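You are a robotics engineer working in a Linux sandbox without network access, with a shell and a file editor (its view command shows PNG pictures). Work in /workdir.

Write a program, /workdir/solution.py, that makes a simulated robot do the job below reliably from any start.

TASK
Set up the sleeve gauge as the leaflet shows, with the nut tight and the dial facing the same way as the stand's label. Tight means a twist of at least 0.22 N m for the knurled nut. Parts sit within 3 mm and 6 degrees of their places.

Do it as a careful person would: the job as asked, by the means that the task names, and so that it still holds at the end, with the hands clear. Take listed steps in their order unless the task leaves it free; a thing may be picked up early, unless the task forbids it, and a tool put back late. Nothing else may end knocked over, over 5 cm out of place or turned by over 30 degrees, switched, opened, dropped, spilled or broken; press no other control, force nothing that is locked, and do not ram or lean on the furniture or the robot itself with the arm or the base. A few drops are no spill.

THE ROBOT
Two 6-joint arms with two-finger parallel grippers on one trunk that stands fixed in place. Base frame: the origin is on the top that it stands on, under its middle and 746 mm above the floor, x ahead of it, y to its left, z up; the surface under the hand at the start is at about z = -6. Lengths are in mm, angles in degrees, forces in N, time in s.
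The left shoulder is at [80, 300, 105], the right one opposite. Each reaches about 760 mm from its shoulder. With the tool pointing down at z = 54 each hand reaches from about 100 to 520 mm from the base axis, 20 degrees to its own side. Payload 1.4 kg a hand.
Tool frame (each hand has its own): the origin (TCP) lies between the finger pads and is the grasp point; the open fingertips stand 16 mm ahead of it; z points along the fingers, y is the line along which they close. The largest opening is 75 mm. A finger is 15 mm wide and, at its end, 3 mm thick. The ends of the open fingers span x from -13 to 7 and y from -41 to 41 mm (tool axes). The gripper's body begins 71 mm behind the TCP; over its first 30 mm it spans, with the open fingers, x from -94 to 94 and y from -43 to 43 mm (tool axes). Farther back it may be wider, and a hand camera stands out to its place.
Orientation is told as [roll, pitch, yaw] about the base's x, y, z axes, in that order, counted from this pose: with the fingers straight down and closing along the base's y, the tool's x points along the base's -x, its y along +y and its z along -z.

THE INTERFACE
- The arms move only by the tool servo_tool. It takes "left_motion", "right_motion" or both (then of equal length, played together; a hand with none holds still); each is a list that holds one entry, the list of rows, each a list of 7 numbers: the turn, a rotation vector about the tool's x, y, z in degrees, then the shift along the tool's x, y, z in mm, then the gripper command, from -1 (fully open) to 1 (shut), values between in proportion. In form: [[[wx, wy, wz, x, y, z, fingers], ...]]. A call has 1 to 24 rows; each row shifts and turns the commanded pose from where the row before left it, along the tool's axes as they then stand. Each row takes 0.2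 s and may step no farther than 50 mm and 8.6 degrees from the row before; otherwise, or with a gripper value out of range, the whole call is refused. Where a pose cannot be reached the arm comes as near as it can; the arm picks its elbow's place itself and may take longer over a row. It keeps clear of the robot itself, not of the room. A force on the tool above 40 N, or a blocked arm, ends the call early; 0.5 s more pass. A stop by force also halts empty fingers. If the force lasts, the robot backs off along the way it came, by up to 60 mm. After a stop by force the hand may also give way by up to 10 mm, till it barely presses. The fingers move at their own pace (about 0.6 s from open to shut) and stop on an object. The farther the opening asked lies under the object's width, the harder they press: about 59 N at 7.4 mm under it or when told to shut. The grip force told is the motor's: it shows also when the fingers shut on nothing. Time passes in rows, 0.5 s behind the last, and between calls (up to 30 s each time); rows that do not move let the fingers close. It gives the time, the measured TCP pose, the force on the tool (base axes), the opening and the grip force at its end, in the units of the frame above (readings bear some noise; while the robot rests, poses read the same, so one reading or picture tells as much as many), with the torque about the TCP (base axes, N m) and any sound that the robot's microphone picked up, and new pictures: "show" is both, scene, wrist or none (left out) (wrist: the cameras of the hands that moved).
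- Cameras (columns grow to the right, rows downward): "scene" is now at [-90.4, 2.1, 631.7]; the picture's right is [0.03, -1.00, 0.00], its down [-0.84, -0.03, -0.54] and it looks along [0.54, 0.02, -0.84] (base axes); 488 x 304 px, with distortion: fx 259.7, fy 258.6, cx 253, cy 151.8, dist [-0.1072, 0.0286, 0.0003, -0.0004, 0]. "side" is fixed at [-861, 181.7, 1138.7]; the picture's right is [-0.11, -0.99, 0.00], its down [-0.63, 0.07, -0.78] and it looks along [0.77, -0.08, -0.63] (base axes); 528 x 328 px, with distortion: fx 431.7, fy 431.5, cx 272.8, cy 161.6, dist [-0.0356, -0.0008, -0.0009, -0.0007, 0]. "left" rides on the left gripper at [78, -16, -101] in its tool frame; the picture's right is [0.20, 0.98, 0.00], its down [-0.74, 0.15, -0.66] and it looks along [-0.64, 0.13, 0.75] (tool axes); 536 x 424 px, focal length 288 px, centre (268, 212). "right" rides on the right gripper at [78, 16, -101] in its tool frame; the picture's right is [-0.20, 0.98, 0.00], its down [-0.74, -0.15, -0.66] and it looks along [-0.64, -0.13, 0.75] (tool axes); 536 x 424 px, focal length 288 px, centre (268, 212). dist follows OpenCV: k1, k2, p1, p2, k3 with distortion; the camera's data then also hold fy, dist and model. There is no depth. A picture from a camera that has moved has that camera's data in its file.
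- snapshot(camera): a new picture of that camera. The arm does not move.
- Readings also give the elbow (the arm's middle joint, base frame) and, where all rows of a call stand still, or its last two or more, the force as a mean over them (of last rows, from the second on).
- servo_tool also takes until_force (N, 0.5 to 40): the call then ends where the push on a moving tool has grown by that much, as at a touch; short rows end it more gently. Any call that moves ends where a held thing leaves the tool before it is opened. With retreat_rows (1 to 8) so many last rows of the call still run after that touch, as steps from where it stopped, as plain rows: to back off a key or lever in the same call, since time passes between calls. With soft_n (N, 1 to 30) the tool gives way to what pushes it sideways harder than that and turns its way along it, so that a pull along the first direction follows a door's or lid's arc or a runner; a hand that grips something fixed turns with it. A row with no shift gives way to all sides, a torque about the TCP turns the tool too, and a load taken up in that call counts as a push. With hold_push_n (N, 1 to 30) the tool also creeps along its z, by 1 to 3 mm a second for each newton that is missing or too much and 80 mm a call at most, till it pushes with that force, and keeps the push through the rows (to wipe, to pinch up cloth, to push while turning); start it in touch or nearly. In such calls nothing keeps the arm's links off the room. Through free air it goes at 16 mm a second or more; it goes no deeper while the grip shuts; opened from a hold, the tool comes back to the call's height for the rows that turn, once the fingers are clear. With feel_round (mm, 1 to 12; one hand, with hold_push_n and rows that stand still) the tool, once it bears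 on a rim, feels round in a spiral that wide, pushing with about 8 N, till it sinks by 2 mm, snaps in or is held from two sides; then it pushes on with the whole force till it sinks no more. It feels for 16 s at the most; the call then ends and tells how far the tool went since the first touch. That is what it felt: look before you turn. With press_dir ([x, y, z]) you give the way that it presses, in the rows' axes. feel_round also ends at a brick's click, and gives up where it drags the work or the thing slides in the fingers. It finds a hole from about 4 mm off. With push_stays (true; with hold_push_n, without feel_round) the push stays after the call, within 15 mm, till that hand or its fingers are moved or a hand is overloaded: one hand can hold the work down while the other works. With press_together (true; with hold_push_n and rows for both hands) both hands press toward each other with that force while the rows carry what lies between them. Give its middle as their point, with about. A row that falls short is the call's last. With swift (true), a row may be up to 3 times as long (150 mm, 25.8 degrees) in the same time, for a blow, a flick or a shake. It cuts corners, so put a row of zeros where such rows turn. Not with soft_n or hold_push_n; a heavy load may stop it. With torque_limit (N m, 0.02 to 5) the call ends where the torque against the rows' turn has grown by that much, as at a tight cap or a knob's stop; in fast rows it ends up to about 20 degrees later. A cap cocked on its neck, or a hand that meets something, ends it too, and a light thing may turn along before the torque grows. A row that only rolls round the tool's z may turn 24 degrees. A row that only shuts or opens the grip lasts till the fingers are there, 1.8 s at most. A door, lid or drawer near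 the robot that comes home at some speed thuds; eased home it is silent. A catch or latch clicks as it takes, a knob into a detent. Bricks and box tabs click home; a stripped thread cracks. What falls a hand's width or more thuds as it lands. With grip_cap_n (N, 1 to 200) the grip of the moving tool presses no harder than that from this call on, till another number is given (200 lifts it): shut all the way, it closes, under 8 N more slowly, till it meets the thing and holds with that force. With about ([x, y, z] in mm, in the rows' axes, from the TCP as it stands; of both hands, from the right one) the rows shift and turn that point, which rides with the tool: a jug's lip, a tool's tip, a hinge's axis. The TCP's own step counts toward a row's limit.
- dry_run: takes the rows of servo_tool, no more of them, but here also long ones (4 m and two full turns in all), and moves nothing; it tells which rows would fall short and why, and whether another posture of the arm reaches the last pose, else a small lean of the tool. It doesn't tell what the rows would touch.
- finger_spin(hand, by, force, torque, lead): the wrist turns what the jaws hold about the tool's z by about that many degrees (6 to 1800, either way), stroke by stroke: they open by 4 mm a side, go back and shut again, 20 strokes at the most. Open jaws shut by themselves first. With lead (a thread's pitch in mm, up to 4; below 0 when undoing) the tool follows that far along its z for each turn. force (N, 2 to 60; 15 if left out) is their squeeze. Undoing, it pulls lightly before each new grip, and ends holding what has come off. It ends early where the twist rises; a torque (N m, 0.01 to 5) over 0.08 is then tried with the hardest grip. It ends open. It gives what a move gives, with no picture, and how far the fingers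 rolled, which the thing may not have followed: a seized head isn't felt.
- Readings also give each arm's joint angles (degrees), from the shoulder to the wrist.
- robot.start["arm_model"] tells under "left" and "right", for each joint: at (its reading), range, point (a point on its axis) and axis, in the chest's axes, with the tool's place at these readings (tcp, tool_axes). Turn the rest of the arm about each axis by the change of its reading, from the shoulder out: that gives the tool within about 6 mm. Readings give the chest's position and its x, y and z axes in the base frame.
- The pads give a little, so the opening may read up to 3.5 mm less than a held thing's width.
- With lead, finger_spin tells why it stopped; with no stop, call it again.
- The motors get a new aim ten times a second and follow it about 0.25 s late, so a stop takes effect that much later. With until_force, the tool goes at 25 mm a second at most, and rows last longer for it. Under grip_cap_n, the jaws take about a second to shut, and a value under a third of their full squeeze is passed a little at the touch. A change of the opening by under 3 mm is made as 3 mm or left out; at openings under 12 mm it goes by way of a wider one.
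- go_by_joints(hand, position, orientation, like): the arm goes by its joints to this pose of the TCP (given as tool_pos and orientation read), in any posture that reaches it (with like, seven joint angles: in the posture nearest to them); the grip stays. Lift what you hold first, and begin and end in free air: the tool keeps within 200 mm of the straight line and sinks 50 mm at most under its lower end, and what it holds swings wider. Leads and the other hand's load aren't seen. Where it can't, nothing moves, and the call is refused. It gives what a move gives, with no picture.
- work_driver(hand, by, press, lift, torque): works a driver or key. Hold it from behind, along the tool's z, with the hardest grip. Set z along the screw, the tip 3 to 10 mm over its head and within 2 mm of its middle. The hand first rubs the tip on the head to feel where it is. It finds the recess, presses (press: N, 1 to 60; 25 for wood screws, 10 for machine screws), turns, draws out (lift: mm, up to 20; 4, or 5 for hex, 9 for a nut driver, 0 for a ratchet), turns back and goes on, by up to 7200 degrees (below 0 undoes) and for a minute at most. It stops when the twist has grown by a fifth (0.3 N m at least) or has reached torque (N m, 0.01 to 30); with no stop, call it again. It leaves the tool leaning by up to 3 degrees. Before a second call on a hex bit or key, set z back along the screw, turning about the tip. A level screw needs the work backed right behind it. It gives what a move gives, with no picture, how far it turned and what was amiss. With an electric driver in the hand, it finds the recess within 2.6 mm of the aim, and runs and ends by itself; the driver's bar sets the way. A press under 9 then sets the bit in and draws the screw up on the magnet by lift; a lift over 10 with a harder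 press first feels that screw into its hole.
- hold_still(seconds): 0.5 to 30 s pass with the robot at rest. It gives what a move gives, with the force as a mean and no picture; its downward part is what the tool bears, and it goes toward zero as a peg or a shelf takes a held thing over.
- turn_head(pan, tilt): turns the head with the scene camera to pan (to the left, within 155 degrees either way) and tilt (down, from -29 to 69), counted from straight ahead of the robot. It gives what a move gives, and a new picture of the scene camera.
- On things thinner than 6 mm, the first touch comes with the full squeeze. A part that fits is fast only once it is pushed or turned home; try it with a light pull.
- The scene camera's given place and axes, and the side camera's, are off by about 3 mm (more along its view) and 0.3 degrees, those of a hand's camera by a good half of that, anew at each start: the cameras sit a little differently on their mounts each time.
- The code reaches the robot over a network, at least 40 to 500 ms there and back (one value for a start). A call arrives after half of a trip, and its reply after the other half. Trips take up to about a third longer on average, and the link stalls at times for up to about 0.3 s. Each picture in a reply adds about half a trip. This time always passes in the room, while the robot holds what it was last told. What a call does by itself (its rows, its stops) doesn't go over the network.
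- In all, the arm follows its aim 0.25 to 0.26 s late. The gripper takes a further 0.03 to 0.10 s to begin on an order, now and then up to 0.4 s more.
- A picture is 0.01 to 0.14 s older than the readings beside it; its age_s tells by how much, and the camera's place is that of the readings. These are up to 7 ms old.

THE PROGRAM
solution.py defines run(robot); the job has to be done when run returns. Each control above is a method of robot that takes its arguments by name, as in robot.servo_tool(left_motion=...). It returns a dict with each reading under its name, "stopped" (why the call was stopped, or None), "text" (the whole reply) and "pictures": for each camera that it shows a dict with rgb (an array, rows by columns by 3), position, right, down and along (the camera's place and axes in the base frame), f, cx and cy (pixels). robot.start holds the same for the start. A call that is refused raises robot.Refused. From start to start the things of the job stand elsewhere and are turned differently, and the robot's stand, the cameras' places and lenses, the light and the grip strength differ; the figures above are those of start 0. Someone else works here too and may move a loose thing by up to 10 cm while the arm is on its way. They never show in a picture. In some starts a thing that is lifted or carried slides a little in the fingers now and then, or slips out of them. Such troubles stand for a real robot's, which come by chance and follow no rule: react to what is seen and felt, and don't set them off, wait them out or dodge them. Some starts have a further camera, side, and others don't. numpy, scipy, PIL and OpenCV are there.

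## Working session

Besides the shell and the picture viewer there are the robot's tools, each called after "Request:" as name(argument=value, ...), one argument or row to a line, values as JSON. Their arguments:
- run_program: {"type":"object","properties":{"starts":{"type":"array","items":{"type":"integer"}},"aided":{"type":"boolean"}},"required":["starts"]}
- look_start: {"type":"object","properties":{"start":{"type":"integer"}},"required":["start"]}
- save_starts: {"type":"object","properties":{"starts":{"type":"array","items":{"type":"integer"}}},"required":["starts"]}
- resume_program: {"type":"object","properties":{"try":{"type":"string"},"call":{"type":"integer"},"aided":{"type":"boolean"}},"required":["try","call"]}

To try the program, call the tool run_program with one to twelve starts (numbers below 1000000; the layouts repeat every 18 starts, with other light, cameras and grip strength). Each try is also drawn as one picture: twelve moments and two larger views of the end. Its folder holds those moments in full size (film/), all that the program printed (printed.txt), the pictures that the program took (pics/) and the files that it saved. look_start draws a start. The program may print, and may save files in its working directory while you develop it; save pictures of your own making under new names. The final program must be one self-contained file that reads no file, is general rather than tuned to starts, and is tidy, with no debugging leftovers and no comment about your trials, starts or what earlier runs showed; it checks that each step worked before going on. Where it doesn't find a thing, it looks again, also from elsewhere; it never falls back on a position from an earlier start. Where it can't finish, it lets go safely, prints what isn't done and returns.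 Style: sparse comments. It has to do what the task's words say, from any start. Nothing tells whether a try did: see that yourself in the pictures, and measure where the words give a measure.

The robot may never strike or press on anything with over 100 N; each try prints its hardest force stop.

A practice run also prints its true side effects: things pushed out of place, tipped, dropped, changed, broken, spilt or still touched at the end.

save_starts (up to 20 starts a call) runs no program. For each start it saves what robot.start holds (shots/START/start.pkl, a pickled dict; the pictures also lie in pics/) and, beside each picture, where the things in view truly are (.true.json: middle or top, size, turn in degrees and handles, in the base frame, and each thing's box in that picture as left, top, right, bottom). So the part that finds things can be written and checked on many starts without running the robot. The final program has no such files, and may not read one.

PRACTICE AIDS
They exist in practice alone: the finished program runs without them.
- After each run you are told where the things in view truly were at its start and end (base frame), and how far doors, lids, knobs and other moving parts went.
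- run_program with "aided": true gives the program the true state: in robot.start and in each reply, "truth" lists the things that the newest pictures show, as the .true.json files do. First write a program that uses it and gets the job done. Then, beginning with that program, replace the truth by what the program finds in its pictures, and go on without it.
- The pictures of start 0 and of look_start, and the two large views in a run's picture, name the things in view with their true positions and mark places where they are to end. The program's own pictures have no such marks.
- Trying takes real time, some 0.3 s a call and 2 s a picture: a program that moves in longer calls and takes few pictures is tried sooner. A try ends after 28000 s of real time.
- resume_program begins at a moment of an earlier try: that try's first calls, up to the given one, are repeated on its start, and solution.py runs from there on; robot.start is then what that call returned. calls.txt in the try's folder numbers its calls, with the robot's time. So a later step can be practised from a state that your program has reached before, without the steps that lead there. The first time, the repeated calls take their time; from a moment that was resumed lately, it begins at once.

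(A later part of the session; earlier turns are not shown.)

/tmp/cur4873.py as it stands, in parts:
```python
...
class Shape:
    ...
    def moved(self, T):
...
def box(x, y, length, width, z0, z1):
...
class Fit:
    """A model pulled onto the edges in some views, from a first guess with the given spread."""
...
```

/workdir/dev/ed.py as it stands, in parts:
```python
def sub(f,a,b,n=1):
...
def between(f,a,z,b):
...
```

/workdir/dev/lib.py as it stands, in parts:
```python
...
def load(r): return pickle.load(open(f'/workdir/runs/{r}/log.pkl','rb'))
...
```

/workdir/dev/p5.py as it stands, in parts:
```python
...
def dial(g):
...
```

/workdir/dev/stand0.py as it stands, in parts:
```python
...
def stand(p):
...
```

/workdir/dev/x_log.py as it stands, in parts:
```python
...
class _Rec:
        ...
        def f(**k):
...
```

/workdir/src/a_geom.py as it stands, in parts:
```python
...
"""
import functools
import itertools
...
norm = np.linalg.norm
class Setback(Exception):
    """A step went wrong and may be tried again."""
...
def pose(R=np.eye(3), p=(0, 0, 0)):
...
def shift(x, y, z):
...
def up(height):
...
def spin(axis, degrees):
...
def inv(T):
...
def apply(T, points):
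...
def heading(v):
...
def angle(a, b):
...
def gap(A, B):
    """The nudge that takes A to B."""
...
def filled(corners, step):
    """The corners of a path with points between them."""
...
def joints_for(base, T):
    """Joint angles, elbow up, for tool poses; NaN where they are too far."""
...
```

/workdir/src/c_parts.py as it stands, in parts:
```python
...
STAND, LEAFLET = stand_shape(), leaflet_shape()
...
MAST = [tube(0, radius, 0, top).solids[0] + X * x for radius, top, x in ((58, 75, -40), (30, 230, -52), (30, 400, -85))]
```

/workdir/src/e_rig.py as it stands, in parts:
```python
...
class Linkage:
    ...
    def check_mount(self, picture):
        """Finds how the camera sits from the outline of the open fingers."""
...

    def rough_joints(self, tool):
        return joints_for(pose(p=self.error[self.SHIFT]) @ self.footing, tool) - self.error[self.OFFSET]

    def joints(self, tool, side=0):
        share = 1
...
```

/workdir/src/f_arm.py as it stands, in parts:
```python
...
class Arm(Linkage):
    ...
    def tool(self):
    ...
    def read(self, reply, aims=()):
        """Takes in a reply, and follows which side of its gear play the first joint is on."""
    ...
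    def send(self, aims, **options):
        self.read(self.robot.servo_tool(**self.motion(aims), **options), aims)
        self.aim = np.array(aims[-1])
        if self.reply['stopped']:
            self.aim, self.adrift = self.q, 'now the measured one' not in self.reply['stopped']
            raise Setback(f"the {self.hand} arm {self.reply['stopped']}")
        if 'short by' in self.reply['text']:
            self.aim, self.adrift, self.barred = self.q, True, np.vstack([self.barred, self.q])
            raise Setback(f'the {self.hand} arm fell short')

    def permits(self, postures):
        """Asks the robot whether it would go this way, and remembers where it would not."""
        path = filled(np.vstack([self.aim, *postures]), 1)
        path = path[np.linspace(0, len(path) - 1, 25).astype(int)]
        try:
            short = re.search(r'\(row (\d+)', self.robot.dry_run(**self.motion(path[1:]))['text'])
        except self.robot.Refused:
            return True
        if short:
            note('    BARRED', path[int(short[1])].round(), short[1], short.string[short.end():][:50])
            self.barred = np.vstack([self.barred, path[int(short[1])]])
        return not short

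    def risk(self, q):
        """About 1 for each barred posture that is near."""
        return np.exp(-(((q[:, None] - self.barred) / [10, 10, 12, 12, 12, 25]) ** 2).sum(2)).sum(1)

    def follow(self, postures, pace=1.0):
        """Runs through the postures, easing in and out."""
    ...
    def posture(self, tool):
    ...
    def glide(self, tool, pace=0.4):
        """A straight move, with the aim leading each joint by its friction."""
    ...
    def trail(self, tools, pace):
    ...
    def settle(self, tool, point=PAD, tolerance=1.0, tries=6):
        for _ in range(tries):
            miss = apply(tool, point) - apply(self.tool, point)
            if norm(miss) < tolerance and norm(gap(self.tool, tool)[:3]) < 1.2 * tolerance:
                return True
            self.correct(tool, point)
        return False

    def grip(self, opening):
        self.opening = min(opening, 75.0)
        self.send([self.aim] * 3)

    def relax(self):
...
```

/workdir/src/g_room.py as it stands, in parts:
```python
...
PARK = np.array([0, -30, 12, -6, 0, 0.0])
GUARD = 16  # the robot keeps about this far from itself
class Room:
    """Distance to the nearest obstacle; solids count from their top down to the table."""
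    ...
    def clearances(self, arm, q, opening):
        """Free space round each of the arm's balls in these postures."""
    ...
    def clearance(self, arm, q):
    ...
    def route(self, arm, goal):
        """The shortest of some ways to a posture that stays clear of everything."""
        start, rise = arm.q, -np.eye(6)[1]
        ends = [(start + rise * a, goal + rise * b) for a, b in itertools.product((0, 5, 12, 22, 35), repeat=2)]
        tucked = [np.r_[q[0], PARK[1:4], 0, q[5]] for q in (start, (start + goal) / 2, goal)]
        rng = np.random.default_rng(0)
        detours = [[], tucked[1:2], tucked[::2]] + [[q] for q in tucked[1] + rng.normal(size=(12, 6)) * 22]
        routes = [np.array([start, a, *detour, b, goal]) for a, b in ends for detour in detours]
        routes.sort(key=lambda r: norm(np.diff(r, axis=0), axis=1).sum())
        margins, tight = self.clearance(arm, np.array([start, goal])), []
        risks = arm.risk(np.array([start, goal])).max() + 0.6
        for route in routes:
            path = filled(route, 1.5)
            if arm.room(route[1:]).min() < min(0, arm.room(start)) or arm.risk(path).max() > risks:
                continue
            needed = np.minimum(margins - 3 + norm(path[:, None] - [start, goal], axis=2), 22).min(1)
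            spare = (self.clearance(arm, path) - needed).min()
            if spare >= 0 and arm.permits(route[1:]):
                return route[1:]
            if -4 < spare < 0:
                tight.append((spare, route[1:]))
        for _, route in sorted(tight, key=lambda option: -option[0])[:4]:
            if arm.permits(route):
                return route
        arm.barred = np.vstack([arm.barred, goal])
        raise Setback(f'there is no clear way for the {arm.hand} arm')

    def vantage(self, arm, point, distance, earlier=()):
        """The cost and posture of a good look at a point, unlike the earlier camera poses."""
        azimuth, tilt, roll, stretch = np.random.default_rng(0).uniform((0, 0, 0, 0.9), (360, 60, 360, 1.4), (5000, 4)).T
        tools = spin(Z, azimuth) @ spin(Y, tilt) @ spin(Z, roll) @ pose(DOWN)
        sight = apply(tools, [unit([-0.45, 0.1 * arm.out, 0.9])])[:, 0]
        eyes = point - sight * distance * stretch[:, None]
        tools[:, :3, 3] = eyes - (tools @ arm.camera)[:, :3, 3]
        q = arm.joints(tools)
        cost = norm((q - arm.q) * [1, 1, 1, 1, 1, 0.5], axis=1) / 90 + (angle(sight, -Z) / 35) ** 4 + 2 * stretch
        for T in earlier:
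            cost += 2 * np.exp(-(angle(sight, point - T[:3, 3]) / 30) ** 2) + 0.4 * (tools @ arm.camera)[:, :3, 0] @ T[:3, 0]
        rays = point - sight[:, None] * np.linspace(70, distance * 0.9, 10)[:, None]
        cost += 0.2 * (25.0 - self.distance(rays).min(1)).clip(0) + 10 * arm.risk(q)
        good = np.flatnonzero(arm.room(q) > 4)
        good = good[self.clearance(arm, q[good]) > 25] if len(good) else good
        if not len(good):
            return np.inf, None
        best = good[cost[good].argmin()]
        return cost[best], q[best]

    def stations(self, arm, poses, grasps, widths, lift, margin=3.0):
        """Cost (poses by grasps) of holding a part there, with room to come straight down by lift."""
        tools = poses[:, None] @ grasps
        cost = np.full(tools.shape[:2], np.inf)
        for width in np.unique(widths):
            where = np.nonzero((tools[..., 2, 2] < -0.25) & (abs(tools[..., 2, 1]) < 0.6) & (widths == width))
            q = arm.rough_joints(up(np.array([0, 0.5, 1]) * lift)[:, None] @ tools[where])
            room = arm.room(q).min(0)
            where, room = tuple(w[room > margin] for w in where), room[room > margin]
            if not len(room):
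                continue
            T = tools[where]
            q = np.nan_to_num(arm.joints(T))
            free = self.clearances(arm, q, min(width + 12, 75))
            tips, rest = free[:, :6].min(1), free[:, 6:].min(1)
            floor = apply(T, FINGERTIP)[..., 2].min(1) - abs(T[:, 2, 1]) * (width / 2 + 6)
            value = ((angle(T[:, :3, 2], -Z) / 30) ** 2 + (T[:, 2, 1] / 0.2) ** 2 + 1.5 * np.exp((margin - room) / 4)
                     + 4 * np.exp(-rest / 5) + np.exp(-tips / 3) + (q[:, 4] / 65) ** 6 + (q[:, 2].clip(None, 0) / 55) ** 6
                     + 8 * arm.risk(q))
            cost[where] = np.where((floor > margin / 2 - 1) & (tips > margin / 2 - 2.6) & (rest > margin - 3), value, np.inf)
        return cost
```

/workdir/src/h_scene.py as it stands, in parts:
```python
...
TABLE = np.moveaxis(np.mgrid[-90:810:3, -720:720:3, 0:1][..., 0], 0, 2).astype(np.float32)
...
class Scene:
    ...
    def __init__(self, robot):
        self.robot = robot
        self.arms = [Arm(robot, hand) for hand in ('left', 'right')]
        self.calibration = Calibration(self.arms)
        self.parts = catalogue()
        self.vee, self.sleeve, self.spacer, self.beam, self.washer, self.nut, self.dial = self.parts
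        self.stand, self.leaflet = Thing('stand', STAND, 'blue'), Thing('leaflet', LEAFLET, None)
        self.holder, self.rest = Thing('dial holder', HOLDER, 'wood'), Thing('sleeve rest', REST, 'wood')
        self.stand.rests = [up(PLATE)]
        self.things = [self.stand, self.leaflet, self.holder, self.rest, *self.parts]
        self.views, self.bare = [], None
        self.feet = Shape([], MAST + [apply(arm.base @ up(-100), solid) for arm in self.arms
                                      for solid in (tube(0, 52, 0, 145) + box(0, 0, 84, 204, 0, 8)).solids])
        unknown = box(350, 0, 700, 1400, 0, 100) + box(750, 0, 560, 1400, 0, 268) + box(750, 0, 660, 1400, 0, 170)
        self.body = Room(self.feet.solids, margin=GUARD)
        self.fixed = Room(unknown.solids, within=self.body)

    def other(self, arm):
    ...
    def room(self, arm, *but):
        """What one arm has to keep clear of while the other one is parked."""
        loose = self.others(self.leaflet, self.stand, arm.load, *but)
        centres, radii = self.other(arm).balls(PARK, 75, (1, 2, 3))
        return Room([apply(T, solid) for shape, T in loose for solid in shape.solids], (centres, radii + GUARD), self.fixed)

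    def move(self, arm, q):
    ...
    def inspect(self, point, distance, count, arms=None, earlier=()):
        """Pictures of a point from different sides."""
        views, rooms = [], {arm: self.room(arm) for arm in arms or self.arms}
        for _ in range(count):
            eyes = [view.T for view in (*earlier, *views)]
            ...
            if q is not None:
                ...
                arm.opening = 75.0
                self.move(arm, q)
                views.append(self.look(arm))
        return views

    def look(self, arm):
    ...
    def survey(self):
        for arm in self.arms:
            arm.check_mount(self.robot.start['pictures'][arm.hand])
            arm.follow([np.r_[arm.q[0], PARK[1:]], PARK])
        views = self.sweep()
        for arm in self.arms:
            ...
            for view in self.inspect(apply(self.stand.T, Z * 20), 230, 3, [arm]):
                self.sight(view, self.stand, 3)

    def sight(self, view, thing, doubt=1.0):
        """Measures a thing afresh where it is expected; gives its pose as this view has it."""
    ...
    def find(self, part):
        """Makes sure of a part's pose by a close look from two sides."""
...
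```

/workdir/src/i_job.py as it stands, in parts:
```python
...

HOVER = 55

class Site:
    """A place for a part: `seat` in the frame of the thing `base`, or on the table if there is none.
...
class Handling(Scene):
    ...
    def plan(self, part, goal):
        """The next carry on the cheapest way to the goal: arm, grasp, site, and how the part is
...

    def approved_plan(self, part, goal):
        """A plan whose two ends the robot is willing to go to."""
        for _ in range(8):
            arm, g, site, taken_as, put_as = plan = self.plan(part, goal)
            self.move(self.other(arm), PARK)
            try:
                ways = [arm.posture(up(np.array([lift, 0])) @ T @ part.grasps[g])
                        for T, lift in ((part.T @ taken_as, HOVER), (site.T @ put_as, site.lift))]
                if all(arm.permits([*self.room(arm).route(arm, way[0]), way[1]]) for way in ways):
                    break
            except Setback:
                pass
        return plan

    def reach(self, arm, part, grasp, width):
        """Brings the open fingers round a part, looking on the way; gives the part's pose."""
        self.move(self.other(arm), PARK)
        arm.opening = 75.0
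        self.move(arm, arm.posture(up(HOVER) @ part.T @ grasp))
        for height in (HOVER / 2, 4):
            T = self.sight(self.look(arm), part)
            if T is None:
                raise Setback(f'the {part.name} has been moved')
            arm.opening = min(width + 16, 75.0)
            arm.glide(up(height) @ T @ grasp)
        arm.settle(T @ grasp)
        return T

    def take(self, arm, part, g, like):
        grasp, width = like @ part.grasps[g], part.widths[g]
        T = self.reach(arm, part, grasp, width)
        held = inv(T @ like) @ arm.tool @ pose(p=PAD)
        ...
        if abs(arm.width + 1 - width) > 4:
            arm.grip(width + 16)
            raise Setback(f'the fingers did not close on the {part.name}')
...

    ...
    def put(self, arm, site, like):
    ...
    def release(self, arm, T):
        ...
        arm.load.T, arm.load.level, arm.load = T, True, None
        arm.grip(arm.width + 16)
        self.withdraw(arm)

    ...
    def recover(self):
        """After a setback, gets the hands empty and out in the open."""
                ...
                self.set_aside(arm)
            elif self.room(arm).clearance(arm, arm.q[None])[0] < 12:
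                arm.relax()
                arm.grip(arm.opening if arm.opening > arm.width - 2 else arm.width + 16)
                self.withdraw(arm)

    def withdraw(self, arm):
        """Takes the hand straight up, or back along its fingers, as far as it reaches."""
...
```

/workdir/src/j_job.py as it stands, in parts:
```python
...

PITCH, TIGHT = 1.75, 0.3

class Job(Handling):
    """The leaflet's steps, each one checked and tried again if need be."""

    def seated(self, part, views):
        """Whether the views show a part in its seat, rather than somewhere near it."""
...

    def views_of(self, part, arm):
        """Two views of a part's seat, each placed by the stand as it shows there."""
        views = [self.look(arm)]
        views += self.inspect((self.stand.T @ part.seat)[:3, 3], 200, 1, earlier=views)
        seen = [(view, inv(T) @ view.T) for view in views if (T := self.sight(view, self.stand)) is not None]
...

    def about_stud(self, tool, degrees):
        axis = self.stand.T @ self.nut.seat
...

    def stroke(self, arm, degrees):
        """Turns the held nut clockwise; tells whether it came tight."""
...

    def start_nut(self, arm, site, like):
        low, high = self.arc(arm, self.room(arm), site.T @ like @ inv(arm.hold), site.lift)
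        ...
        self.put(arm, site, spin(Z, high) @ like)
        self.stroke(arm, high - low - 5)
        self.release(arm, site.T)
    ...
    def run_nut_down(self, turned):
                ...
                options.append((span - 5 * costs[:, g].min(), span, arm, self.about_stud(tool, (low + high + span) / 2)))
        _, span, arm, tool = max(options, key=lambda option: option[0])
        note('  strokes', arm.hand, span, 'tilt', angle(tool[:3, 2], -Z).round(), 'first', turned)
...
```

```bash
cd /workdir && cat dev/ed.py && cat > /tmp/e1.py <<'E'
import sys;sys.path.insert(0,'dev')
from ed import *
sub('e','''    def rough_joints(self, tool):
        return joints_for(pose(p=self.error[self.SHIFT]) @ self.footing, tool) - self.error[self.OFFSET]

''','')
sub('g','''            q = arm.rough_joints(up(np.array([0, 0.5, 1]) * lift)[:, None] @ tools[where])
            room = arm.room(q).min(0)
            where, room = tuple(w[room > margin] for w in where), room[room > margin]
            if not len(room):
                continue
            T = tools[where]
            q = np.nan_to_num(arm.joints(T))
            free = self.clearances(arm, q, min(width + 12, 75))
''','''            q = arm.joints(up(np.array([0, lift]))[:, None] @ tools[where])
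            room = arm.room(q).min(0)
            where, q, room = tuple(w[room > margin] for w in where), q[0, room > margin], room[room > margin]
            if not len(room):
                continue
            T = tools[where]
            free = self.clearances(arm, q, min(width + 12, 75))
''')
sub('g','''        risks = arm.risk(np.array([start, goal])).max() + 0.6
        for route in routes:
            path = filled(route, 1.5)
            if arm.room(route[1:]).min() < min(0, arm.room(start)) or arm.risk(path).max() > risks:
                continue
''','''        known = len(arm.barred)
        for route in routes:
            path = filled(route, 1.5)
            if arm.room(route[1:]).min() < min(0, arm.room(start)) or arm.risk(path, known).max() > 0.8:
                continue
''')
sub('f','''    def risk(self, q):
        """About 1 for each barred posture that is near."""
        return np.exp(-(((q[:, None] - self.barred) / [10, 10, 12, 12, 12, 25]) ** 2).sum(2)).sum(1)
''','''    def risk(self, q, first=0):
        """Up to 1 near a barred posture."""
        return np.exp(-(((q[:, None] - self.barred[first:]) / [10, 10, 12, 12, 12, 25]) ** 2).sum(2)).max(1, initial=0)
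''')
sub('g','+ 8 * arm.risk(q))','+ 12 * arm.risk(q))')
sub('h','''        self.body = Room(self.feet.solids, margin=GUARD)
''','''        guarded = [box(*arm.base[:2, 3], 72, 192, 0, 56).solids[0] for arm in self.arms] + [MAST[0] * [1, 1.1, 1.1] + X * 8]
        self.body = Room(self.feet.solids + guarded, margin=GUARD)
''')
sub('h','''                arm.opening = 75.0
                self.move(arm, q)
''','''                self.move(arm, q)
                arm.grip(75)
''')
sub('g','good = good[self.clearance(arm, q[good]) > 25] if len(good) else good','good = good[self.clearances(arm, q[good], 75).min(1) > 25] if len(good) else good')
sub('f','''        self.opening = min(opening, 75.0)
        self.send([self.aim] * 3)
''','''        if min(opening, 75) != self.opening or abs(self.width - self.opening) > 3:
            self.opening = min(opening, 75)
            self.send([self.aim] * 3)
''')
between('i','    def approved_plan','    def take','''    def approved_plan(self, part, goal):
        """A plan whose two ends the robot is willing to go to."""
        for _ in range(12):
            arm, g, site, taken_as, put_as = plan = self.plan(part, goal)
            self.move(self.other(arm), PARK)
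            arm.grip(part.widths[g] + GAPE)
            ways = [arm.posture(up(np.array([lift, 0])) @ T @ part.grasps[g])
                    for T, lift in ((part.T @ taken_as, HOVER), (site.T @ put_as, site.lift))]
            with contextlib.suppress(Setback):
                if all(arm.permits([*self.room(arm).route(arm, way[0]), way[1]]) for way in ways):
                    return plan
        raise Setback(f'the robot will not reach for the {part.name}')

    def reach(self, arm, part, grasp):
        """Brings the open fingers round a part, looking on the way; gives the part's pose."""
        self.move(arm, arm.posture(up(HOVER) @ part.T @ grasp))
        for height in (HOVER / 2, 4):
            T = self.sight(self.look(arm), part)
            if T is None:
                raise Setback(f'the {part.name} has been moved')
            arm.glide(up(height) @ T @ grasp)
        arm.settle(T @ grasp)
        return T

''')
sub('i','T = self.reach(arm, part, grasp, width)','T = self.reach(arm, part, grasp)')
sub('i','HOVER = 55','HOVER, GAPE = 55, 16')
sub('i','arm.grip(width + 16)','arm.grip(width + GAPE)')
sub('i','arm.grip(arm.width + 16)\n','arm.grip(arm.width + GAPE)\n')
sub('i','else arm.width + 16)','else arm.width + GAPE)')
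sub('i','[0] < 12:','[0] < 20:')
sub('a','import functools','import contextlib\nimport functools')
E
python /tmp/e1.py; head -20 src/a_geom.py; grep -n "def take" -B3 src/i_job.py
```

```text
def sub(f,a,b,n=1):
    import glob
    p=glob.glob(f'/workdir/src/{f}*')[0] if len(f)<3 else f
    s=open(p).read()
    assert a in s,('missing',a[:60])
    open(p,'w').write(s.replace(a,b) if n==0 else s.replace(a,b,n))
def between(f,a,z,b):
    import glob
    p=glob.glob(f'/workdir/src/{f}*')[0] if len(f)<3 else f
    s=open(p).read();i=s.index(a);j=s.index(z,i+1) if z else len(s)
    open(p,'w').write(s[:i]+b+s[j:])
"""Sets up the sleeve gauge: vee block, sleeve, spacer, arm, washer, nut, dial.

Parts are found and measured by fitting edge models to the hand cameras' pictures, and the same
sightings calibrate the arms. World frame: the base's, with z = 0 on the table. Units: mm, degrees.
"""
import contextlib
import functools
import itertools
import re

import cv2
import numpy as np
from scipy import ndimage
from scipy.linalg import block_diag
from scipy.spatial import ConvexHull
from scipy.spatial.transform import Rotation

X, Y, Z = np.eye(3)
DOWN = np.diag([-1.0, 1.0, -1.0])
norm = np.linalg.norm
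93-        arm.settle(T @ grasp)
94-        return T
95-
96:    def take(self, arm, part, g, like):
```

```bash
cd /workdir && cat > /tmp/e2.py <<'E'
import sys;sys.path.insert(0,'dev')
from ed import *
sub('j','PITCH, TIGHT = 1.75, 0.3','PITCH, TIGHT = 1.75, 0.4  # the twist that is read includes some friction of the joints')
between('j','    def seated','    def views_of','''    def in_seat(self, part, T):
        seat = self.stand.T @ part.seat
        miss = min((gap(seat @ like, T) for like in part.alike), key=norm)
        if part.round:
            miss[:3] -= seat[:3, 2] * (miss[:3] @ seat[:3, 2])
        return norm(miss[3:]) < 2.3 and norm(miss[:3] / [8, 8, 4]) < 1

    def seated(self, part, views):
        """Whether the views show a part in its seat, rather than somewhere near it."""
        seat, others = self.stand.T @ part.seat, self.others(part)
        fit = Fit(views, part.shape, seat, [0.02, 0.02, 2, 2, 2, 0.1], others)
        rival = max((Fit(views, part.shape, up(h) @ seat, [3] * 6, others, 12) for h in (0, 6)), key=lambda f: f.score)
        note('  seated', part.name, f'{fit.score:.2f} n{fit.count}', gap(seat, fit.T)[2:], f'{rival.score:.2f}', gap(seat, rival.T))
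        part.level = fit.score > 0.25 and self.in_seat(part, (rival if rival.score > fit.score + 0.12 else fit).T)
        part.T = fit.T if part.level else rival.T
        return part.level

''')
between('j','    def views_of','        views += self','''    def views_of(self, part):
        """Two views of a part's seat, each placed by the stand as it shows there."""
        views = [self.look(arm) for arm in self.arms if not np.allclose(arm.aim, PARK)]
''')
sub('j','200, 1, earlier=views)','200, 2 - len(views), earlier=views)')
between('j','    def stroke','    def start_nut','''    def stroke(self, arm, degrees, step=21):
        """Turns the held nut clockwise; tells whether it came tight."""
        start = arm.tool
        for turns in np.linspace(0, degrees, 4 * (degrees // step + 1) + 1)[1:].reshape(-1, 4):
            arm.trail(up(-1 - turns * PITCH / 360) @ self.about_stud(start, -turns), 1)
            if arm.twist > TIGHT:
                arm.send([arm.aim] * 4)
            (note if arm.twist > 0.2 else fine)('      twist', turns[-1], arm.twist, arm.aim - arm.q, arm.reply[f'{arm.hand}_gripper_force'])
            if tight := arm.twist > TIGHT:
                break
        arm.relax()
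        return tight

''')
sub('j','self.stroke(arm, high - low - 5)','self.stroke(arm, max(0, high - low - 5))')
between('j','        _, span, arm, tool = max(options','','''        _, span, arm, tool = max(options, key=lambda option: option[0], default=(0, 0, None, None))
        if span < 15:
            raise Setback('there is no room to turn the nut')
        note('  strokes', arm.hand, span, 'tilt', angle(tool[:3, 2], -Z).round(), 'first', turned)
        self.move(self.other(arm), PARK)
        arm.grip(52)
        self.move(arm, arm.posture(up(30) @ tool))
        tight = 0
        while (left := nut.entry - turned * PITCH / 360) > -6:
            start, nut.T, nut.level = up(max(0, left)) @ tool, up(max(0, left)) @ seat, False
            arm.settle(start)
            arm.grip(28)
            if abs(arm.width - 35) > 3:
                break
            tight = tight + 1 if self.stroke(arm, span, 21 if left > 2 else 7) else 0
            arm.grip(52)
            if tight == 2:
                note('  tight after', turned)
                return self.withdraw(arm)
            back = (heading(start[:3, 1]) - heading(arm.tool[:3, 1]) + 30) % 360 - 30
            arm.trail(self.about_stud(start, np.linspace(-back, 0, 30)), 1)
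            turned += back
        raise Setback('the nut does not come tight')

    def attempt(self, part):
        """One carry of a part toward its seat; tells whether it is seated after that."""
        goal = Site(self.stand, part.seat, part.entry, part.drop)
        if part is self.nut:
            goal = Site(self.stand, up(part.entry) @ part.seat, 2)
        self.find(part)
        offset = (part.T - goal.T)[:3, 3]
        if part is self.nut and norm(offset[:2]) < 3 and angle(part.T[:3, 2], Z) < 12:
            self.run_nut_down(-offset[2] * 360 / PITCH)
        elif self.in_seat(part, part.T):
            return True
        else:
            arm, g, site, taken_as, put_as = self.approved_plan(part, goal)
            self.take(arm, part, g, taken_as)
            if part is self.nut and site is goal:
                self.run_nut_down(self.start_nut(arm, site, put_as))
            else:
                self.put(arm, site, put_as)
                self.release(arm, site.T)
            if site is not goal:
                return False
        return self.seated(part, self.views_of(part))

    def persist(self, step, *arguments, tries=10):
        """Repeats a step until it tells of success, getting over setbacks in between."""
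        troubled = False
        for _ in range(tries):
            try:
                if troubled:
                    self.recover()
                troubled = False
                if step(*arguments):
                    return True
            except (Setback, self.robot.Refused) as trouble:
                print(f'Setback: {trouble}'[:70])
                note('SETBACK', trouble)
                troubled = True
        return False

    def confirm(self, *parts):
        views = self.views_of(parts[-1])
        return all([self.seated(part, views) for part in parts])

    def aim_at_arm_hole(self):
        if self.seated(self.beam, self.views_of(self.dial)):
            self.dial.seat[:2, 3] = apply(inv(self.stand.T) @ self.beam.T, X * -75)[:2]
            note('  hole', self.dial.seat[:2, 3])
            return True

    def assemble(self):
        """Gives the parts that are not fitted."""
        if not self.persist(self.survey, tries=3):
            return self.parts
        for k, part in enumerate(self.parts):
            note('==', part.name)
            if part is self.dial:
                self.persist(self.aim_at_arm_hole, tries=2)
            if not self.persist(self.attempt, part):
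                return self.parts[k:]
            if part in (self.spacer, self.dial) and not self.persist(self.confirm, self.sleeve, tries=3):
                if not self.persist(self.attempt, self.sleeve, tries=4):
                    return [self.sleeve] + self.parts[k + 1:]
        return []

    def stand_back(self):
        self.recover()
        for arm in self.arms:
            self.move(arm, PARK)
        return True


def run(robot):
    job = Job(robot)
    missing = job.assemble()
    clear = job.persist(job.stand_back, tries=3)
    if missing:
        print('Not done:', ', '.join(part.name for part in missing))
    else:
        print('The gauge is set up.' if clear else 'The gauge is set up, but the hands are not clear of it.')
''')
sub('j','''    def confirm(self, *parts):
        views = self.views_of(parts[-1])
        return all([self.seated(part, views) for part in parts])

''','')
sub('j','''    def about_stud''','''    def confirm(self, part):
        return self.seated(part, self.views_of(part))

    def about_stud''')
sub('j','''                return False
        return self.seated(part, self.views_of(part))''','''                return False
        return self.confirm(part)''')
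sub('h','''                self.sight(view, self.stand, 3)
''','''                self.sight(view, self.stand, 3)
        return True
''')
sub('h','''            arm.check_mount(self.robot.start['pictures'][arm.hand])
            arm.follow([np.r_[arm.q[0], PARK[1:]], PARK])
''','''            if arm.reply is self.robot.start:
                arm.check_mount(arm.reply['pictures'][arm.hand])
                arm.follow([np.r_[arm.q[0], PARK[1:]], PARK])
''')
E
python /tmp/e2.py; cat > dev/p6.py <<'E'
exec(open('dev/lib.py').read())
def note(*a): print(*a)
L,st,_=load('021_start13');D=pickle.load(open('dev/s13.pkl','rb'))
class Rb: start=st
job=Job(Rb)
for a,(e,b) in zip(job.arms,D): a.error=e
for t,T in zip(job.things,D[2]): t.T=T
job.bare=np.ones(TABLE.shape[:2],bool);job.fixed=Room(STAND.moved(job.stand.T).solids,within=job.body)
for p in (job.beam,job.nut,job.spacer):
    if p is job.spacer: p.T=shift(636,161,27);job.leaflet.T=None
    t=time.time();arm,g,site,A,B=job.plan(p,Site(job.stand,p.seat,p.entry));print(time.time()-t,arm.posture(p.T@A@p.grasps[g]),(p.T@A@p.grasps[g])[:3,3])
t=time.time();job.nut.T=shift(300,-200,9)@spin(X,180);job.plan(job.nut,Site(job.stand,job.nut.seat,2));print(time.time()-t)
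E
OMP_NUM_THREADS=1 python dev/p6.py
```

```text
  plan gauge arm right grasp 60 site 1 cost 8.3 pick 3.1 put 0.7
0.14908075332641602 [ 87.07 -20.98  55.68 -36.5   -2.43 -60.8 ] [  33.42 -142.64   19.46]
  plan nut right grasp 6 site 1 cost 4.8 pick 0.5 put 0.3
0.27652788162231445 [ 36.17  43.91 -22.62 -31.29   2.52  -2.65] [419.3  -20.72  22.11]
  plan spacer left grasp 2 site 1 cost 7.5 pick 1.5 put 2.0
0.2595713138580322 [-14.71  50.49 -34.98 -53.72   4.05   5.31] [630.39 161.99  47.06]
  plan nut left grasp 68 site 60 cost 25.8 pick 5.2 put 3.7
3.702782392501831
```

```bash
cd /workdir
dev/b && python -c "import ast;ast.parse(open('solution.py').read())"
```

```text
(no output)
```

Request:
run_program(
  starts=[8,11,13,5,6,7],
  aided=true,
)

```text
start 8: the program ran to its end; ended at 291 s after 272 calls; force stops 0; side effects: none; picture: runs/022_start8/film.png
truly, at the start (base frame, mm): vee block middle [123.0, 172.0, 11.0], turned 137.0 degrees; test sleeve middle [197.0, 337.0, 25.0], turned -112.0 degrees; brass spacer middle [322.0, 205.0, 23.0], turned 82.0 degrees; gauge arm middle [188.0, -125.0, 2.0], turned -62.0 degrees; thick washer middle [475.0, -200.0, 21.0], turned -60.0 degrees; dial gauge middle [289.0, -193.0, 5.0], turned -123.0 degrees; knurled nut middle [167.0, 6.0, 5.0], turned 68.0 degrees; dial holder middle [455.0, -166.0, 11.0], turned -60.0 degrees; sleeve rest middle [197.0, 337.0, 7.0], turned -112.0 degrees; leaflet middle [600.0, 135.0, 128.0], turned -68.0 degrees
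truly, at the end (base frame, mm): vee block middle [123.0, 172.0, 11.0], turned 137.0 degrees; test sleeve middle [197.0, 337.0, 25.0], turned -112.0 degrees; brass spacer middle [322.0, 205.0, 23.0], turned 82.0 degrees; gauge arm middle [188.0, -125.0, 2.0], turned -62.0 degrees; thick washer middle [475.0, -200.0, 21.0], turned -60.0 degrees; dial gauge middle [289.0, -193.0, 5.0], turned -123.0 degrees; knurled nut middle [167.0, 6.0, 5.0], turned 68.0 degrees; sleeve rest middle [197.0, 337.0, 7.0], turned -112.0 degrees; dial holder middle [455.0, -166.0, 11.0], turned -60.0 degrees; leaflet middle [600.0, 135.0, 128.0], turned -68.0 degrees
Setback: the robot will not reach for the vee block
Setback: the robot will not reach for the vee block
Setback: the robot will not reach for the vee block
Setback: the robot will not reach for the vee block
Setback: the robot will not reach for the vee block
Setback: the robot will not reach for the vee block
Setback: the robot will not reach for the vee block
Setback: the robot will not reach for the vee block
Setback: the robot will not reach for the vee block
Setback: the robot will not reach for the vee block
Not done: vee block, sleeve, spacer, gauge arm, washer, nut, dial

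start 11: the program ran to its end; ended at 949 s after 601 calls; force stops 0; side effects: none; picture: runs/022_start11/film.png
truly, at the start (base frame, mm): vee block middle [465.0, 389.0, 6.0], turned 173.0 degrees; test sleeve middle [565.0, 328.0, 20.0], turned -179.0 degrees; brass spacer middle [636.0, 161.0, 19.0], turned -14.0 degrees; gauge arm middle [233.0, 115.0, -3.0], turned 145.0 degrees; thick washer middle [230.0, -54.0, 16.0], turned -150.0 degrees; dial gauge middle [571.0, 63.0, 0.0], turned -53.0 degrees; knurled nut middle [462.0, 19.0, 0.0], turned 137.0 degrees; dial holder middle [264.0, -34.0, 6.0], turned -150.0 degrees; leaflet middle [669.0, -91.0, 124.0], turned -149.0 degrees; sleeve rest middle [565.0, 328.0, 2.0], turned -179.0 degrees
truly, at the end (base frame, mm): vee block middle [511.0, 200.0, 28.0], turned 31.0 degrees; test sleeve middle [511.0, 200.0, 46.0], turned 31.0 degrees; brass spacer middle [447.0, 161.0, 41.0], turned -110.0 degrees; gauge arm middle [458.0, 167.0, 74.0], turned -149.0 degrees; thick washer middle [447.0, 161.0, 83.0], turned -136.0 degrees; dial gauge middle [571.0, 63.0, 0.0], turned -53.0 degrees; knurled nut middle [525.0, -35.0, 0.0], turned 64.0 degrees; leaflet middle [671.0, -92.0, 124.0], turned -149.0 degrees; dial holder middle [264.0, -34.0, 6.0], turned -150.0 degrees; sleeve rest middle [564.0, 328.0, 2.0], turned 180.0 degrees
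Setback: the left arm stopped in row 6 (left hand): the held thing lef
Setback: the nut does not come tight
Setback: the nut does not come tight
Setback: the left arm stopped in row 6 (left hand): the held thing lef
Setback: the left arm cannot reach there
Setback: the left arm cannot reach there
Setback: the left arm cannot reach there
Setback: the left arm cannot reach there
Setback: the left arm cannot reach there
Setback: the left arm cannot reach there
Setback: the left arm cannot reach there
Setback: the left arm cannot reach there
Setback: the left arm cannot reach there
Not done: nut, dial

start 13: the program ran to its end; ended at 1304 s after 768 calls; force stops 0; side effects: none; picture: runs/022_start13/film.png
truly, at the start (base frame, mm): vee block middle [290.0, 181.0, 10.0], turned -156.0 degrees; test sleeve middle [246.0, 312.0, 24.0], turned -109.0 degrees; brass spacer middle [371.0, 36.0, 23.0], turned 19.0 degrees; gauge arm middle [34.0, -144.0, 1.0], turned -149.0 degrees; thick washer middle [402.0, -257.0, 20.0], turned -52.0 degrees; dial gauge middle [181.0, -50.0, 17.0], turned 64.0 degrees; knurled nut middle [421.0, -19.0, 4.0], turned -22.0 degrees; dial holder middle [377.0, -225.0, 10.0], turned -52.0 degrees; sleeve rest middle [246.0, 312.0, 6.0], turned -109.0 degrees; leaflet middle [610.0, 7.0, 128.0], turned -97.0 degrees
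truly, at the end (base frame, mm): vee block middle [261.0, 39.0, 32.0], turned -82.0 degrees; test sleeve middle [262.0, 39.0, 50.0], turned -82.0 degrees; brass spacer middle [272.0, -35.0, 45.0], turned -46.0 degrees; gauge arm middle [270.0, -22.0, 78.0], turned -82.0 degrees; thick washer middle [272.0, -35.0, 87.0], turned 73.0 degrees; dial gauge middle [261.0, 40.0, 107.0], turned -81.0 degrees; knurled nut middle [272.0, -35.0, 99.0], turned -22.0 degrees; sleeve rest middle [246.0, 312.0, 6.0], turned -109.0 degrees; dial holder middle [377.0, -225.0, 10.0], turned -52.0 degrees
The gauge is set up.

start 5: the program ran to its end; ended at 764 s after 569 calls; force stops 0; side effects: none; picture: runs/022_start5/film.png
truly, at the start (base frame, mm): vee block middle [509.0, 55.0, 10.0], turned -145.0 degrees; test sleeve middle [286.0, 381.0, 23.0], turned -119.0 degrees; brass spacer middle [444.0, -33.0, 22.0], turned 93.0 degrees; gauge arm middle [286.0, -200.0, 1.0], turned -20.0 degrees; thick washer middle [506.0, -244.0, 20.0], turned -91.0 degrees; dial gauge middle [407.0, 186.0, 4.0], turned 155.0 degrees; knurled nut middle [386.0, -105.0, 4.0], turned 131.0 degrees; sleeve rest middle [286.0, 381.0, 6.0], turned -119.0 degrees; dial holder middle [506.0, -204.0, 10.0], turned -91.0 degrees; leaflet middle [671.0, -18.0, 127.0], turned -85.0 degrees
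truly, at the end (base frame, mm): vee block middle [320.0, 98.0, 32.0], turned -87.0 degrees; test sleeve middle [321.0, 98.0, 49.0], turned -87.0 degrees; brass spacer middle [325.0, 23.0, 44.0], turned 118.0 degrees; gauge arm middle [286.0, -200.0, 1.0], turned -20.0 degrees; thick washer middle [506.0, -244.0, 20.0], turned -91.0 degrees; dial gauge middle [407.0, 186.0, 4.0], turned 155.0 degrees; knurled nut middle [386.0, -105.0, 4.0], turned 131.0 degrees; sleeve rest middle [286.0, 380.0, 6.0], turned -119.0 degrees; dial holder middle [506.0, -204.0, 10.0], turned -91.0 degrees
Setback: the robot will not reach for the gauge arm
Setback: the robot will not reach for the gauge arm
Setback: the robot will not reach for the gauge arm
Setback: the robot will not reach for the gauge arm
Setback: the robot will not reach for the gauge arm
Setback: the robot will not reach for the gauge arm
Setback: the robot will not reach for the gauge arm
Setback: the robot will not reach for the gauge arm
Setback: the robot will not reach for the gauge arm
Setback: the robot will not reach for the gauge arm
Not done: gauge arm, washer, nut, dial

start 6: the program ran to its end; ended at 1144 s after 756 calls; force stops 0; side effects: none; picture: runs/022_start6/film.png
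truly, at the start (base frame, mm): vee block middle [263.0, 185.0, 10.0], turned 1.0 degrees; test sleeve middle [421.0, 267.0, 24.0], turned -113.0 degrees; brass spacer middle [395.0, 139.0, 22.0], turned 1.0 degrees; gauge arm middle [447.0, -100.0, 1.0], turned -58.0 degrees; thick washer middle [354.0, -257.0, 20.0], turned -81.0 degrees; dial gauge middle [114.0, 69.0, 4.0], turned 27.0 degrees; knurled nut middle [161.0, -20.0, 4.0], turned 86.0 degrees; sleeve rest middle [421.0, 267.0, 6.0], turned -113.0 degrees; dial holder middle [347.0, -217.0, 10.0], turned -81.0 degrees; leaflet middle [646.0, -9.0, 128.0], turned -69.0 degrees
truly, at the end (base frame, mm): vee block middle [279.0, 63.0, 32.0], turned 101.0 degrees; test sleeve middle [279.0, 63.0, 50.0], turned -79.0 degrees; brass spacer middle [293.0, -11.0, 44.0], turned -37.0 degrees; gauge arm middle [291.0, 1.0, 78.0], turned -79.0 degrees; thick washer middle [293.0, -11.0, 87.0], turned -61.0 degrees; dial gauge middle [279.0, 62.0, 107.0], turned -78.0 degrees; knurled nut middle [293.0, -11.0, 99.0], turned 112.0 degrees; dial holder middle [349.0, -218.0, 10.0], turned -80.0 degrees; sleeve rest middle [421.0, 267.0, 6.0], turned -113.0 degrees
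Setback: the left arm stopped in row 9 (left hand): the held thing lef
Setback: the left arm stopped in row 6 (left hand): the held thing lef
The gauge is set up.

start 7: the program ran to its end; ended at 1183 s after 814 calls; force stops 0; side effects: none; picture: runs/022_start7/film.png
truly, at the start (base frame, mm): vee block middle [328.0, 175.0, 6.0], turned 143.0 degrees; test sleeve middle [154.0, 231.0, 19.0], turned -22.0 degrees; brass spacer middle [535.0, -51.0, 18.0], turned 35.0 degrees; gauge arm middle [405.0, -298.0, -3.0], turned 108.0 degrees; thick washer middle [512.0, -298.0, 16.0], turned -70.0 degrees; dial gauge middle [285.0, -370.0, 0.0], turned -36.0 degrees; knurled nut middle [531.0, -149.0, 0.0], turned 107.0 degrees; dial holder middle [498.0, -260.0, 6.0], turned -70.0 degrees; sleeve rest middle [154.0, 231.0, 2.0], turned -22.0 degrees; leaflet middle [644.0, 97.0, 123.0], turned -63.0 degrees
truly, at the end (base frame, mm): vee block middle [281.0, -8.0, 28.0], turned 121.0 degrees; test sleeve middle [281.0, -8.0, 45.0], turned 121.0 degrees; brass spacer middle [320.0, -72.0, 40.0], turned 33.0 degrees; gauge arm middle [313.0, -62.0, 74.0], turned -59.0 degrees; thick washer middle [320.0, -73.0, 82.0], turned -25.0 degrees; dial gauge middle [281.0, -8.0, 103.0], turned -60.0 degrees; knurled nut middle [320.0, -72.0, 94.0], turned 136.0 degrees; sleeve rest middle [154.0, 231.0, 2.0], turned -22.0 degrees; dial holder middle [497.0, -260.0, 6.0], turned -71.0 degrees
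Setback: the right arm cannot reach there
Setback: the right arm cannot reach there
The gauge is set up.
```

```bash
cd /workdir && cat >> dev/x_log.py <<'E'
import builtins as _b
def print(*a,**k):
    if k or not str(a[0]).startswith('Setback'): _b.print(*a,**k)
E
python dev/j.py 022 | sed -E 's/([LR]{6})[LRs]+/\1../g' | cut -c1-220; dev/n 022_start8 | sed -n '/== vee/,$p' | head -24 | cut -c1-110; dev/n 022_start5 | sed -n '/== gauge/,$p' | head -14 | cut -c1-110
```

```text
5  |vee:L |sle:L |spa:R |gau:LLLLLL..!48!LLLLLL..!50!LLLLLL..!52!LLLLLL..!54!LLLLLL..!56!LLLLLL..!58!LLLLLL..!60!LLLLLL..!62!LLLLLL..!64!LLLLLL..!66! [569/66] cpu133
6  |vee:L!28!aL |sle:L |spa:L |gau:R |was:R |nut:L(180,t6.0) |dia:L!85!aL [756/96] cpu129
7  |vee:Lb |sle:L |spa:R!42!R!47!R |gau:R |was:R |nut:R(180,t6.0) |dia:R [814/94] cpu60
8  |vee:RRRRRR..!22!RRRRRR..!24!RRRRRR..!26!RRRRRR..!28!RRRRRR..!30!RRRRRR..!32!RRRRRR..!34!RRRRRR..!36!RRRRRR..!38!RRRRRR..!40! [272/40] cpu75
11  |vee:aL |sle:L |spa:L |gau:L |was:L~ |nut:L!89!aL~(180,t12.0)!96!a(180,t12.0)!99!aL!108!!108!!108!!108!!108!!108!!108!!108!!108!!108! [601/108] cpu105
13  |vee:L |sle:L |spa:L |gau:RL |was:R |nut:R(180,t6.0) |dia:aRsL [768/103] cpu97
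[70/20] == vee block
[76/22] plan vee block right grasp 155 site 1 cost 11.6 pick 2.3 put 1.3
[81/22] BARRED [76 45 -40 -9 15 58.] 23 : the arm would meet the other arm; short by 11.0 
[81/22] plan vee block right grasp 155 site 1 cost 12.7 pick 3.4 put 1.3
[82/22] BARRED [76 45 -40 -9 15 58.] 23 : the arm would meet the other arm; short by 11.0 
[82/22] plan vee block right grasp 155 site 1 cost 12.7 pick 3.4 put 1.3
[83/22] BARRED [76 45 -40 -9 15 58.] 23 : the arm would meet the other arm; short by 11.0 
[83/22] plan vee block right grasp 155 site 1 cost 12.7 pick 3.4 put 1.3
[84/22] BARRED [76 45 -40 -9 15 58.] 23 : the arm would meet the other arm; short by 11.0 
[84/22] plan vee block right grasp 155 site 1 cost 12.7 pick 3.4 put 1.3
[85/22] BARRED [76 45 -40 -9 15 58.] 23 : the arm would meet the other arm; short by 11.0 
[85/22] plan vee block right grasp 155 site 1 cost 12.7 pick 3.4 put 1.3
[86/22] BARRED [76 45 -40 -9 15 58.] 23 : the arm would meet the other arm; short by 11.0 
[86/22] plan vee block right grasp 155 site 1 cost 12.7 pick 3.4 put 1.3
[87/22] BARRED [76 45 -40 -9 15 58.] 23 : the arm would meet the other arm; short by 11.0 
[87/22] plan vee block right grasp 155 site 1 cost 12.7 pick 3.4 put 1.3
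[88/22] BARRED [76 45 -40 -9 15 58.] 23 : the arm would meet the other arm; short by 11.0 
[88/22] plan vee block right grasp 155 site 1 cost 12.7 pick 3.4 put 1.3
[89/22] BARRED [76 45 -40 -9 15 58.] 23 : the arm would meet the other arm; short by 11.0 
[89/22] plan vee block right grasp 155 site 1 cost 12.7 pick 3.4 put 1.3
[90/22] BARRED [76 45 -40 -9 15 58.] 23 : the arm would meet the other arm; short by 11.0 
[90/22] plan vee block right grasp 155 site 1 cost 12.7 pick 3.4 put 1.3
[91/22] BARRED [76 45 -40 -9 15 58.] 23 : the arm would meet the other arm; short by 11.0 
[91/22] plan vee block right grasp 155 site 1 cost 12.7 pick 3.4 put 1.3
[238/46] == gauge arm
[245/48] plan gauge arm left grasp 37 site 1 cost 7.4 pick 1.7 put 1.2
[249/48] BARRED [-66 50 -50 -23 20 46.] 22 : the arm would meet the other arm; short by 6.0 m
[250/48] BARRED [-71 44 -46 -21 19 50.] 22 : the arm would meet the other arm; short by 7.0 m
[250/48] plan gauge arm left grasp 37 site 1 cost 7.9 pick 2.2 put 1.2
[251/48] BARRED [-66 50 -50 -23 20 46.] 22 : the arm would meet the other arm; short by 6.0 m
[252/48] BARRED [-71 44 -46 -21 19 50.] 22 : the arm would meet the other arm; short by 7.0 m
[252/48] plan gauge arm left grasp 37 site 1 cost 7.9 pick 2.2 put 1.2
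[253/48] BARRED [-66 50 -50 -23 20 46.] 22 : the arm would meet the other arm; short by 6.0 m
[254/48] BARRED [-71 44 -46 -21 19 50.] 22 : the arm would meet the other arm; short by 7.0 m
[254/48] plan gauge arm left grasp 37 site 1 cost 7.9 pick 2.2 put 1.2
[255/48] BARRED [-66 50 -50 -23 20 46.] 22 : the arm would meet the other arm; short by 6.0 m
[256/48] BARRED [-71 44 -46 -21 19 50.] 22 : the arm would meet the other arm; short by 7.0 m
[256/48] plan gauge arm left grasp 37 site 1 cost 7.9 pick 2.2 put 1.2
```

```bash
cd /workdir && cat > /tmp/e3.py <<'E'
import sys;sys.path.insert(0,'dev')
from ed import *
between('i','    def approved_plan','    def reach','''    def approves(self, arm, tool, lift):
        """Whether the robot is willing to come down to a pose."""
        above, down = arm.posture(up(np.array([lift, 0])) @ tool)
        with contextlib.suppress(Setback):
            if arm.permits([*self.room(arm).route(arm, above), down]):
                return True
        arm.bar(down)
        return False

    def approved_plan(self, part, goal):
        for _ in range(12):
            arm, g, site, taken_as, put_as = plan = self.plan(part, goal)
            self.move(self.other(arm), PARK)
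            arm.grip(part.widths[g] + GAPE)
            ends = (part.T @ taken_as, HOVER), (site.T @ put_as, site.lift)
            if all(self.approves(arm, T @ part.grasps[g], lift) for T, lift in ends):
                return plan
        raise Setback(f'the robot will not reach for the {part.name}')

''')
sub('f','''            self.aim, self.adrift, self.barred = self.q, True, np.vstack([self.barred, self.q])
''','''            self.aim, self.adrift = self.q, True
            self.bar(aims[-1])
''')
sub('f','''            self.barred = np.vstack([self.barred, path[int(short[1])]])
        return not short
''','''            self.bar(path[int(short[1])])
        return not short

    def bar(self, q):
        self.barred = np.vstack([self.barred, q])
''')
sub('g','arm.barred = np.vstack([arm.barred, goal])','arm.bar(goal)')
sub('h','(centres, radii + GUARD), self.fixed)','(centres, radii + 2 * GUARD), self.fixed)')
E
python /tmp/e3.py; dev/n 022_start11 | sed -n '/== nut/,$p' | grep -v "sight stand" | cut -c1-135 | head -48;  dev/n 022_start7 | sed -n '/== spacer/,/== gauge/p' | cut -c1-110 | head -12
```

```text
[439/85] == nut
[446/87] plan nut left grasp 9 site 1 cost 4.6 pick 0.5 put 0.1
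[455/88] sight nut 0.65 n118 [-0.1 0 0.2 3.5 0.3 -2.8] 
[457/89] sight nut 0.62 n134 [-0.1 0 -0.4 2.8 0.5 -3.4] 
[462/89] grasp miss [0.2 0 0 0.1 -0.4 -0.6] tilt 6.0
[463/89] width 34.7
[466/89] STOP stopped in row 6 (left hand): the held thing left the tool; the commanded pose is now the measured one
[466/89] SETBACK the left arm stopped in row 6 (left hand): the held thing left the tool; the commanded pose is now the measured one
[479/92] askew nut [490.2 11.8 172.1] [0.4 -0.8 0.4] 0.17869656864175465 (np.float64(0.07241167687640679), np.float64(0.168581759816180
[479/92] plan nut left grasp 25 site 1 cost 4.6 pick 0.4 put 0.2
[488/93] sight nut 0.62 n121 [-0.1 0 0.1 3.5 1.9 -2.9] 
[490/94] sight nut 0.57 n136 [-0.1 -0.1 -0.2 3.6 2.7 -3.4] 
[493/94] grasp miss [0.1 -0.2 0.1 0.4 -0.2 -0.6] tilt 0.0
[494/94] width 34.7
[497/94] REGAIN [-0.1 0.4 -0.3 3.9 0 0.3]
[499/95] hold nut 0.62 n99 [0.1 1.4 0 -3.7 0.2 0.7] SLID 0.68 [0 1.6 0 -4.6 0.4 1.9]
[499/95] off [-0.3 -3.2 -0.5 16.7 -10.2 6.6]
[505/96] hold nut 0.49 n97 [-0.1 0.5 0 0 0 0.2]
[505/96] off [0.1 1 -0.3 -0.2 1.2 3.9]
[512/96] lowered nut 0.3 [3.2 -1.1 0.3] tilt 2.0
[520/96] strokes left 180 tilt 12.0 first 75
[531/96] SETBACK the nut does not come tight
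[544/99] askew nut [449.8 156.2 87.] [-0.1 0 1.] 0.582095886296917 (np.float64(0.6927340239973291), np.float64(0.721397063272522))
[544/99] strokes left 180 tilt 12.0 first 5350.671850714222
[548/99] SETBACK the nut does not come tight
[558/101] REGAIN [0.4 -0.7 -0.5 2.7 -0.5 0.5]
[560/102] askew nut [451 157.5 86.5] [0 -0.1 1.] 0.5452099976531233 (np.float64(0.4155076694397541), np.float64(0.4155076694397541))
[572/106] plan nut left grasp 3 site 1 cost 7.7 pick 2.7 put 1.0
[581/107] sight nut 0.43 n134 [0 0 0 -1.8 -1.8 -1.7] 
[583/108] sight nut 0.40 n134 [-0.3 -0.2 0 1 3.8 -1.] 
[590/108] grasp miss [0.3 0.2 0.1 0.1 0.5 0.3] tilt 30.0
[591/108] width 34.3
[592/108] STOP stopped in row 6 (left hand): the held thing left the tool; the commanded pose is now the measured one
[592/108] SETBACK the left arm stopped in row 6 (left hand): the held thing left the tool; the commanded pose is now the measured one
[593/108] SETBACK the left arm cannot reach there
[594/108] SETBACK the left arm cannot reach there
[595/108] SETBACK the left arm cannot reach there
[596/108] SETBACK the left arm cannot reach there
[597/108] SETBACK the left arm cannot reach there
[598/108] SETBACK the left arm cannot reach there
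[599/108] SETBACK the left arm cannot reach there
[600/108] SETBACK the left arm cannot reach there
[601/108] SETBACK the left arm cannot reach there
[601/108] cpu 105
[195/38] == spacer
[202/40] plan spacer right grasp 4 site 1 cost 6.0 pick 0.9 put 1.1
[212/41] sight spacer 0.72 n180 [-0.1 0.2 1.1 4.1 4.2 4.6] 
[214/42] sight spacer 0.71 n192 [-0.1 0.3 0.5 3.2 2.4 1.1] 
[221/42] grasp miss [-0.3 -0.4 0 1.5 1.2 0.] tilt 24.0
[222/42] width 33.5
[222/42] SETBACK the right arm cannot reach there
[227/43] hold spacer 0.73 n146 [-0.4 0.1 0.2 1.1 0.4 2.1]
[227/43] off [-1 1.7 0 -6.6 -4.4 18.]
[234/43] lowered spacer -3.1 [-0.1 0.9 -2.1] tilt 23.0
[250/45] plan spacer right grasp 4 site 1 cost 6.0 pick 0.9 put 1.1
[258/46] sight spacer 0.70 n187 [0 0 -0.4 0.9 2.2 2.4] 
```

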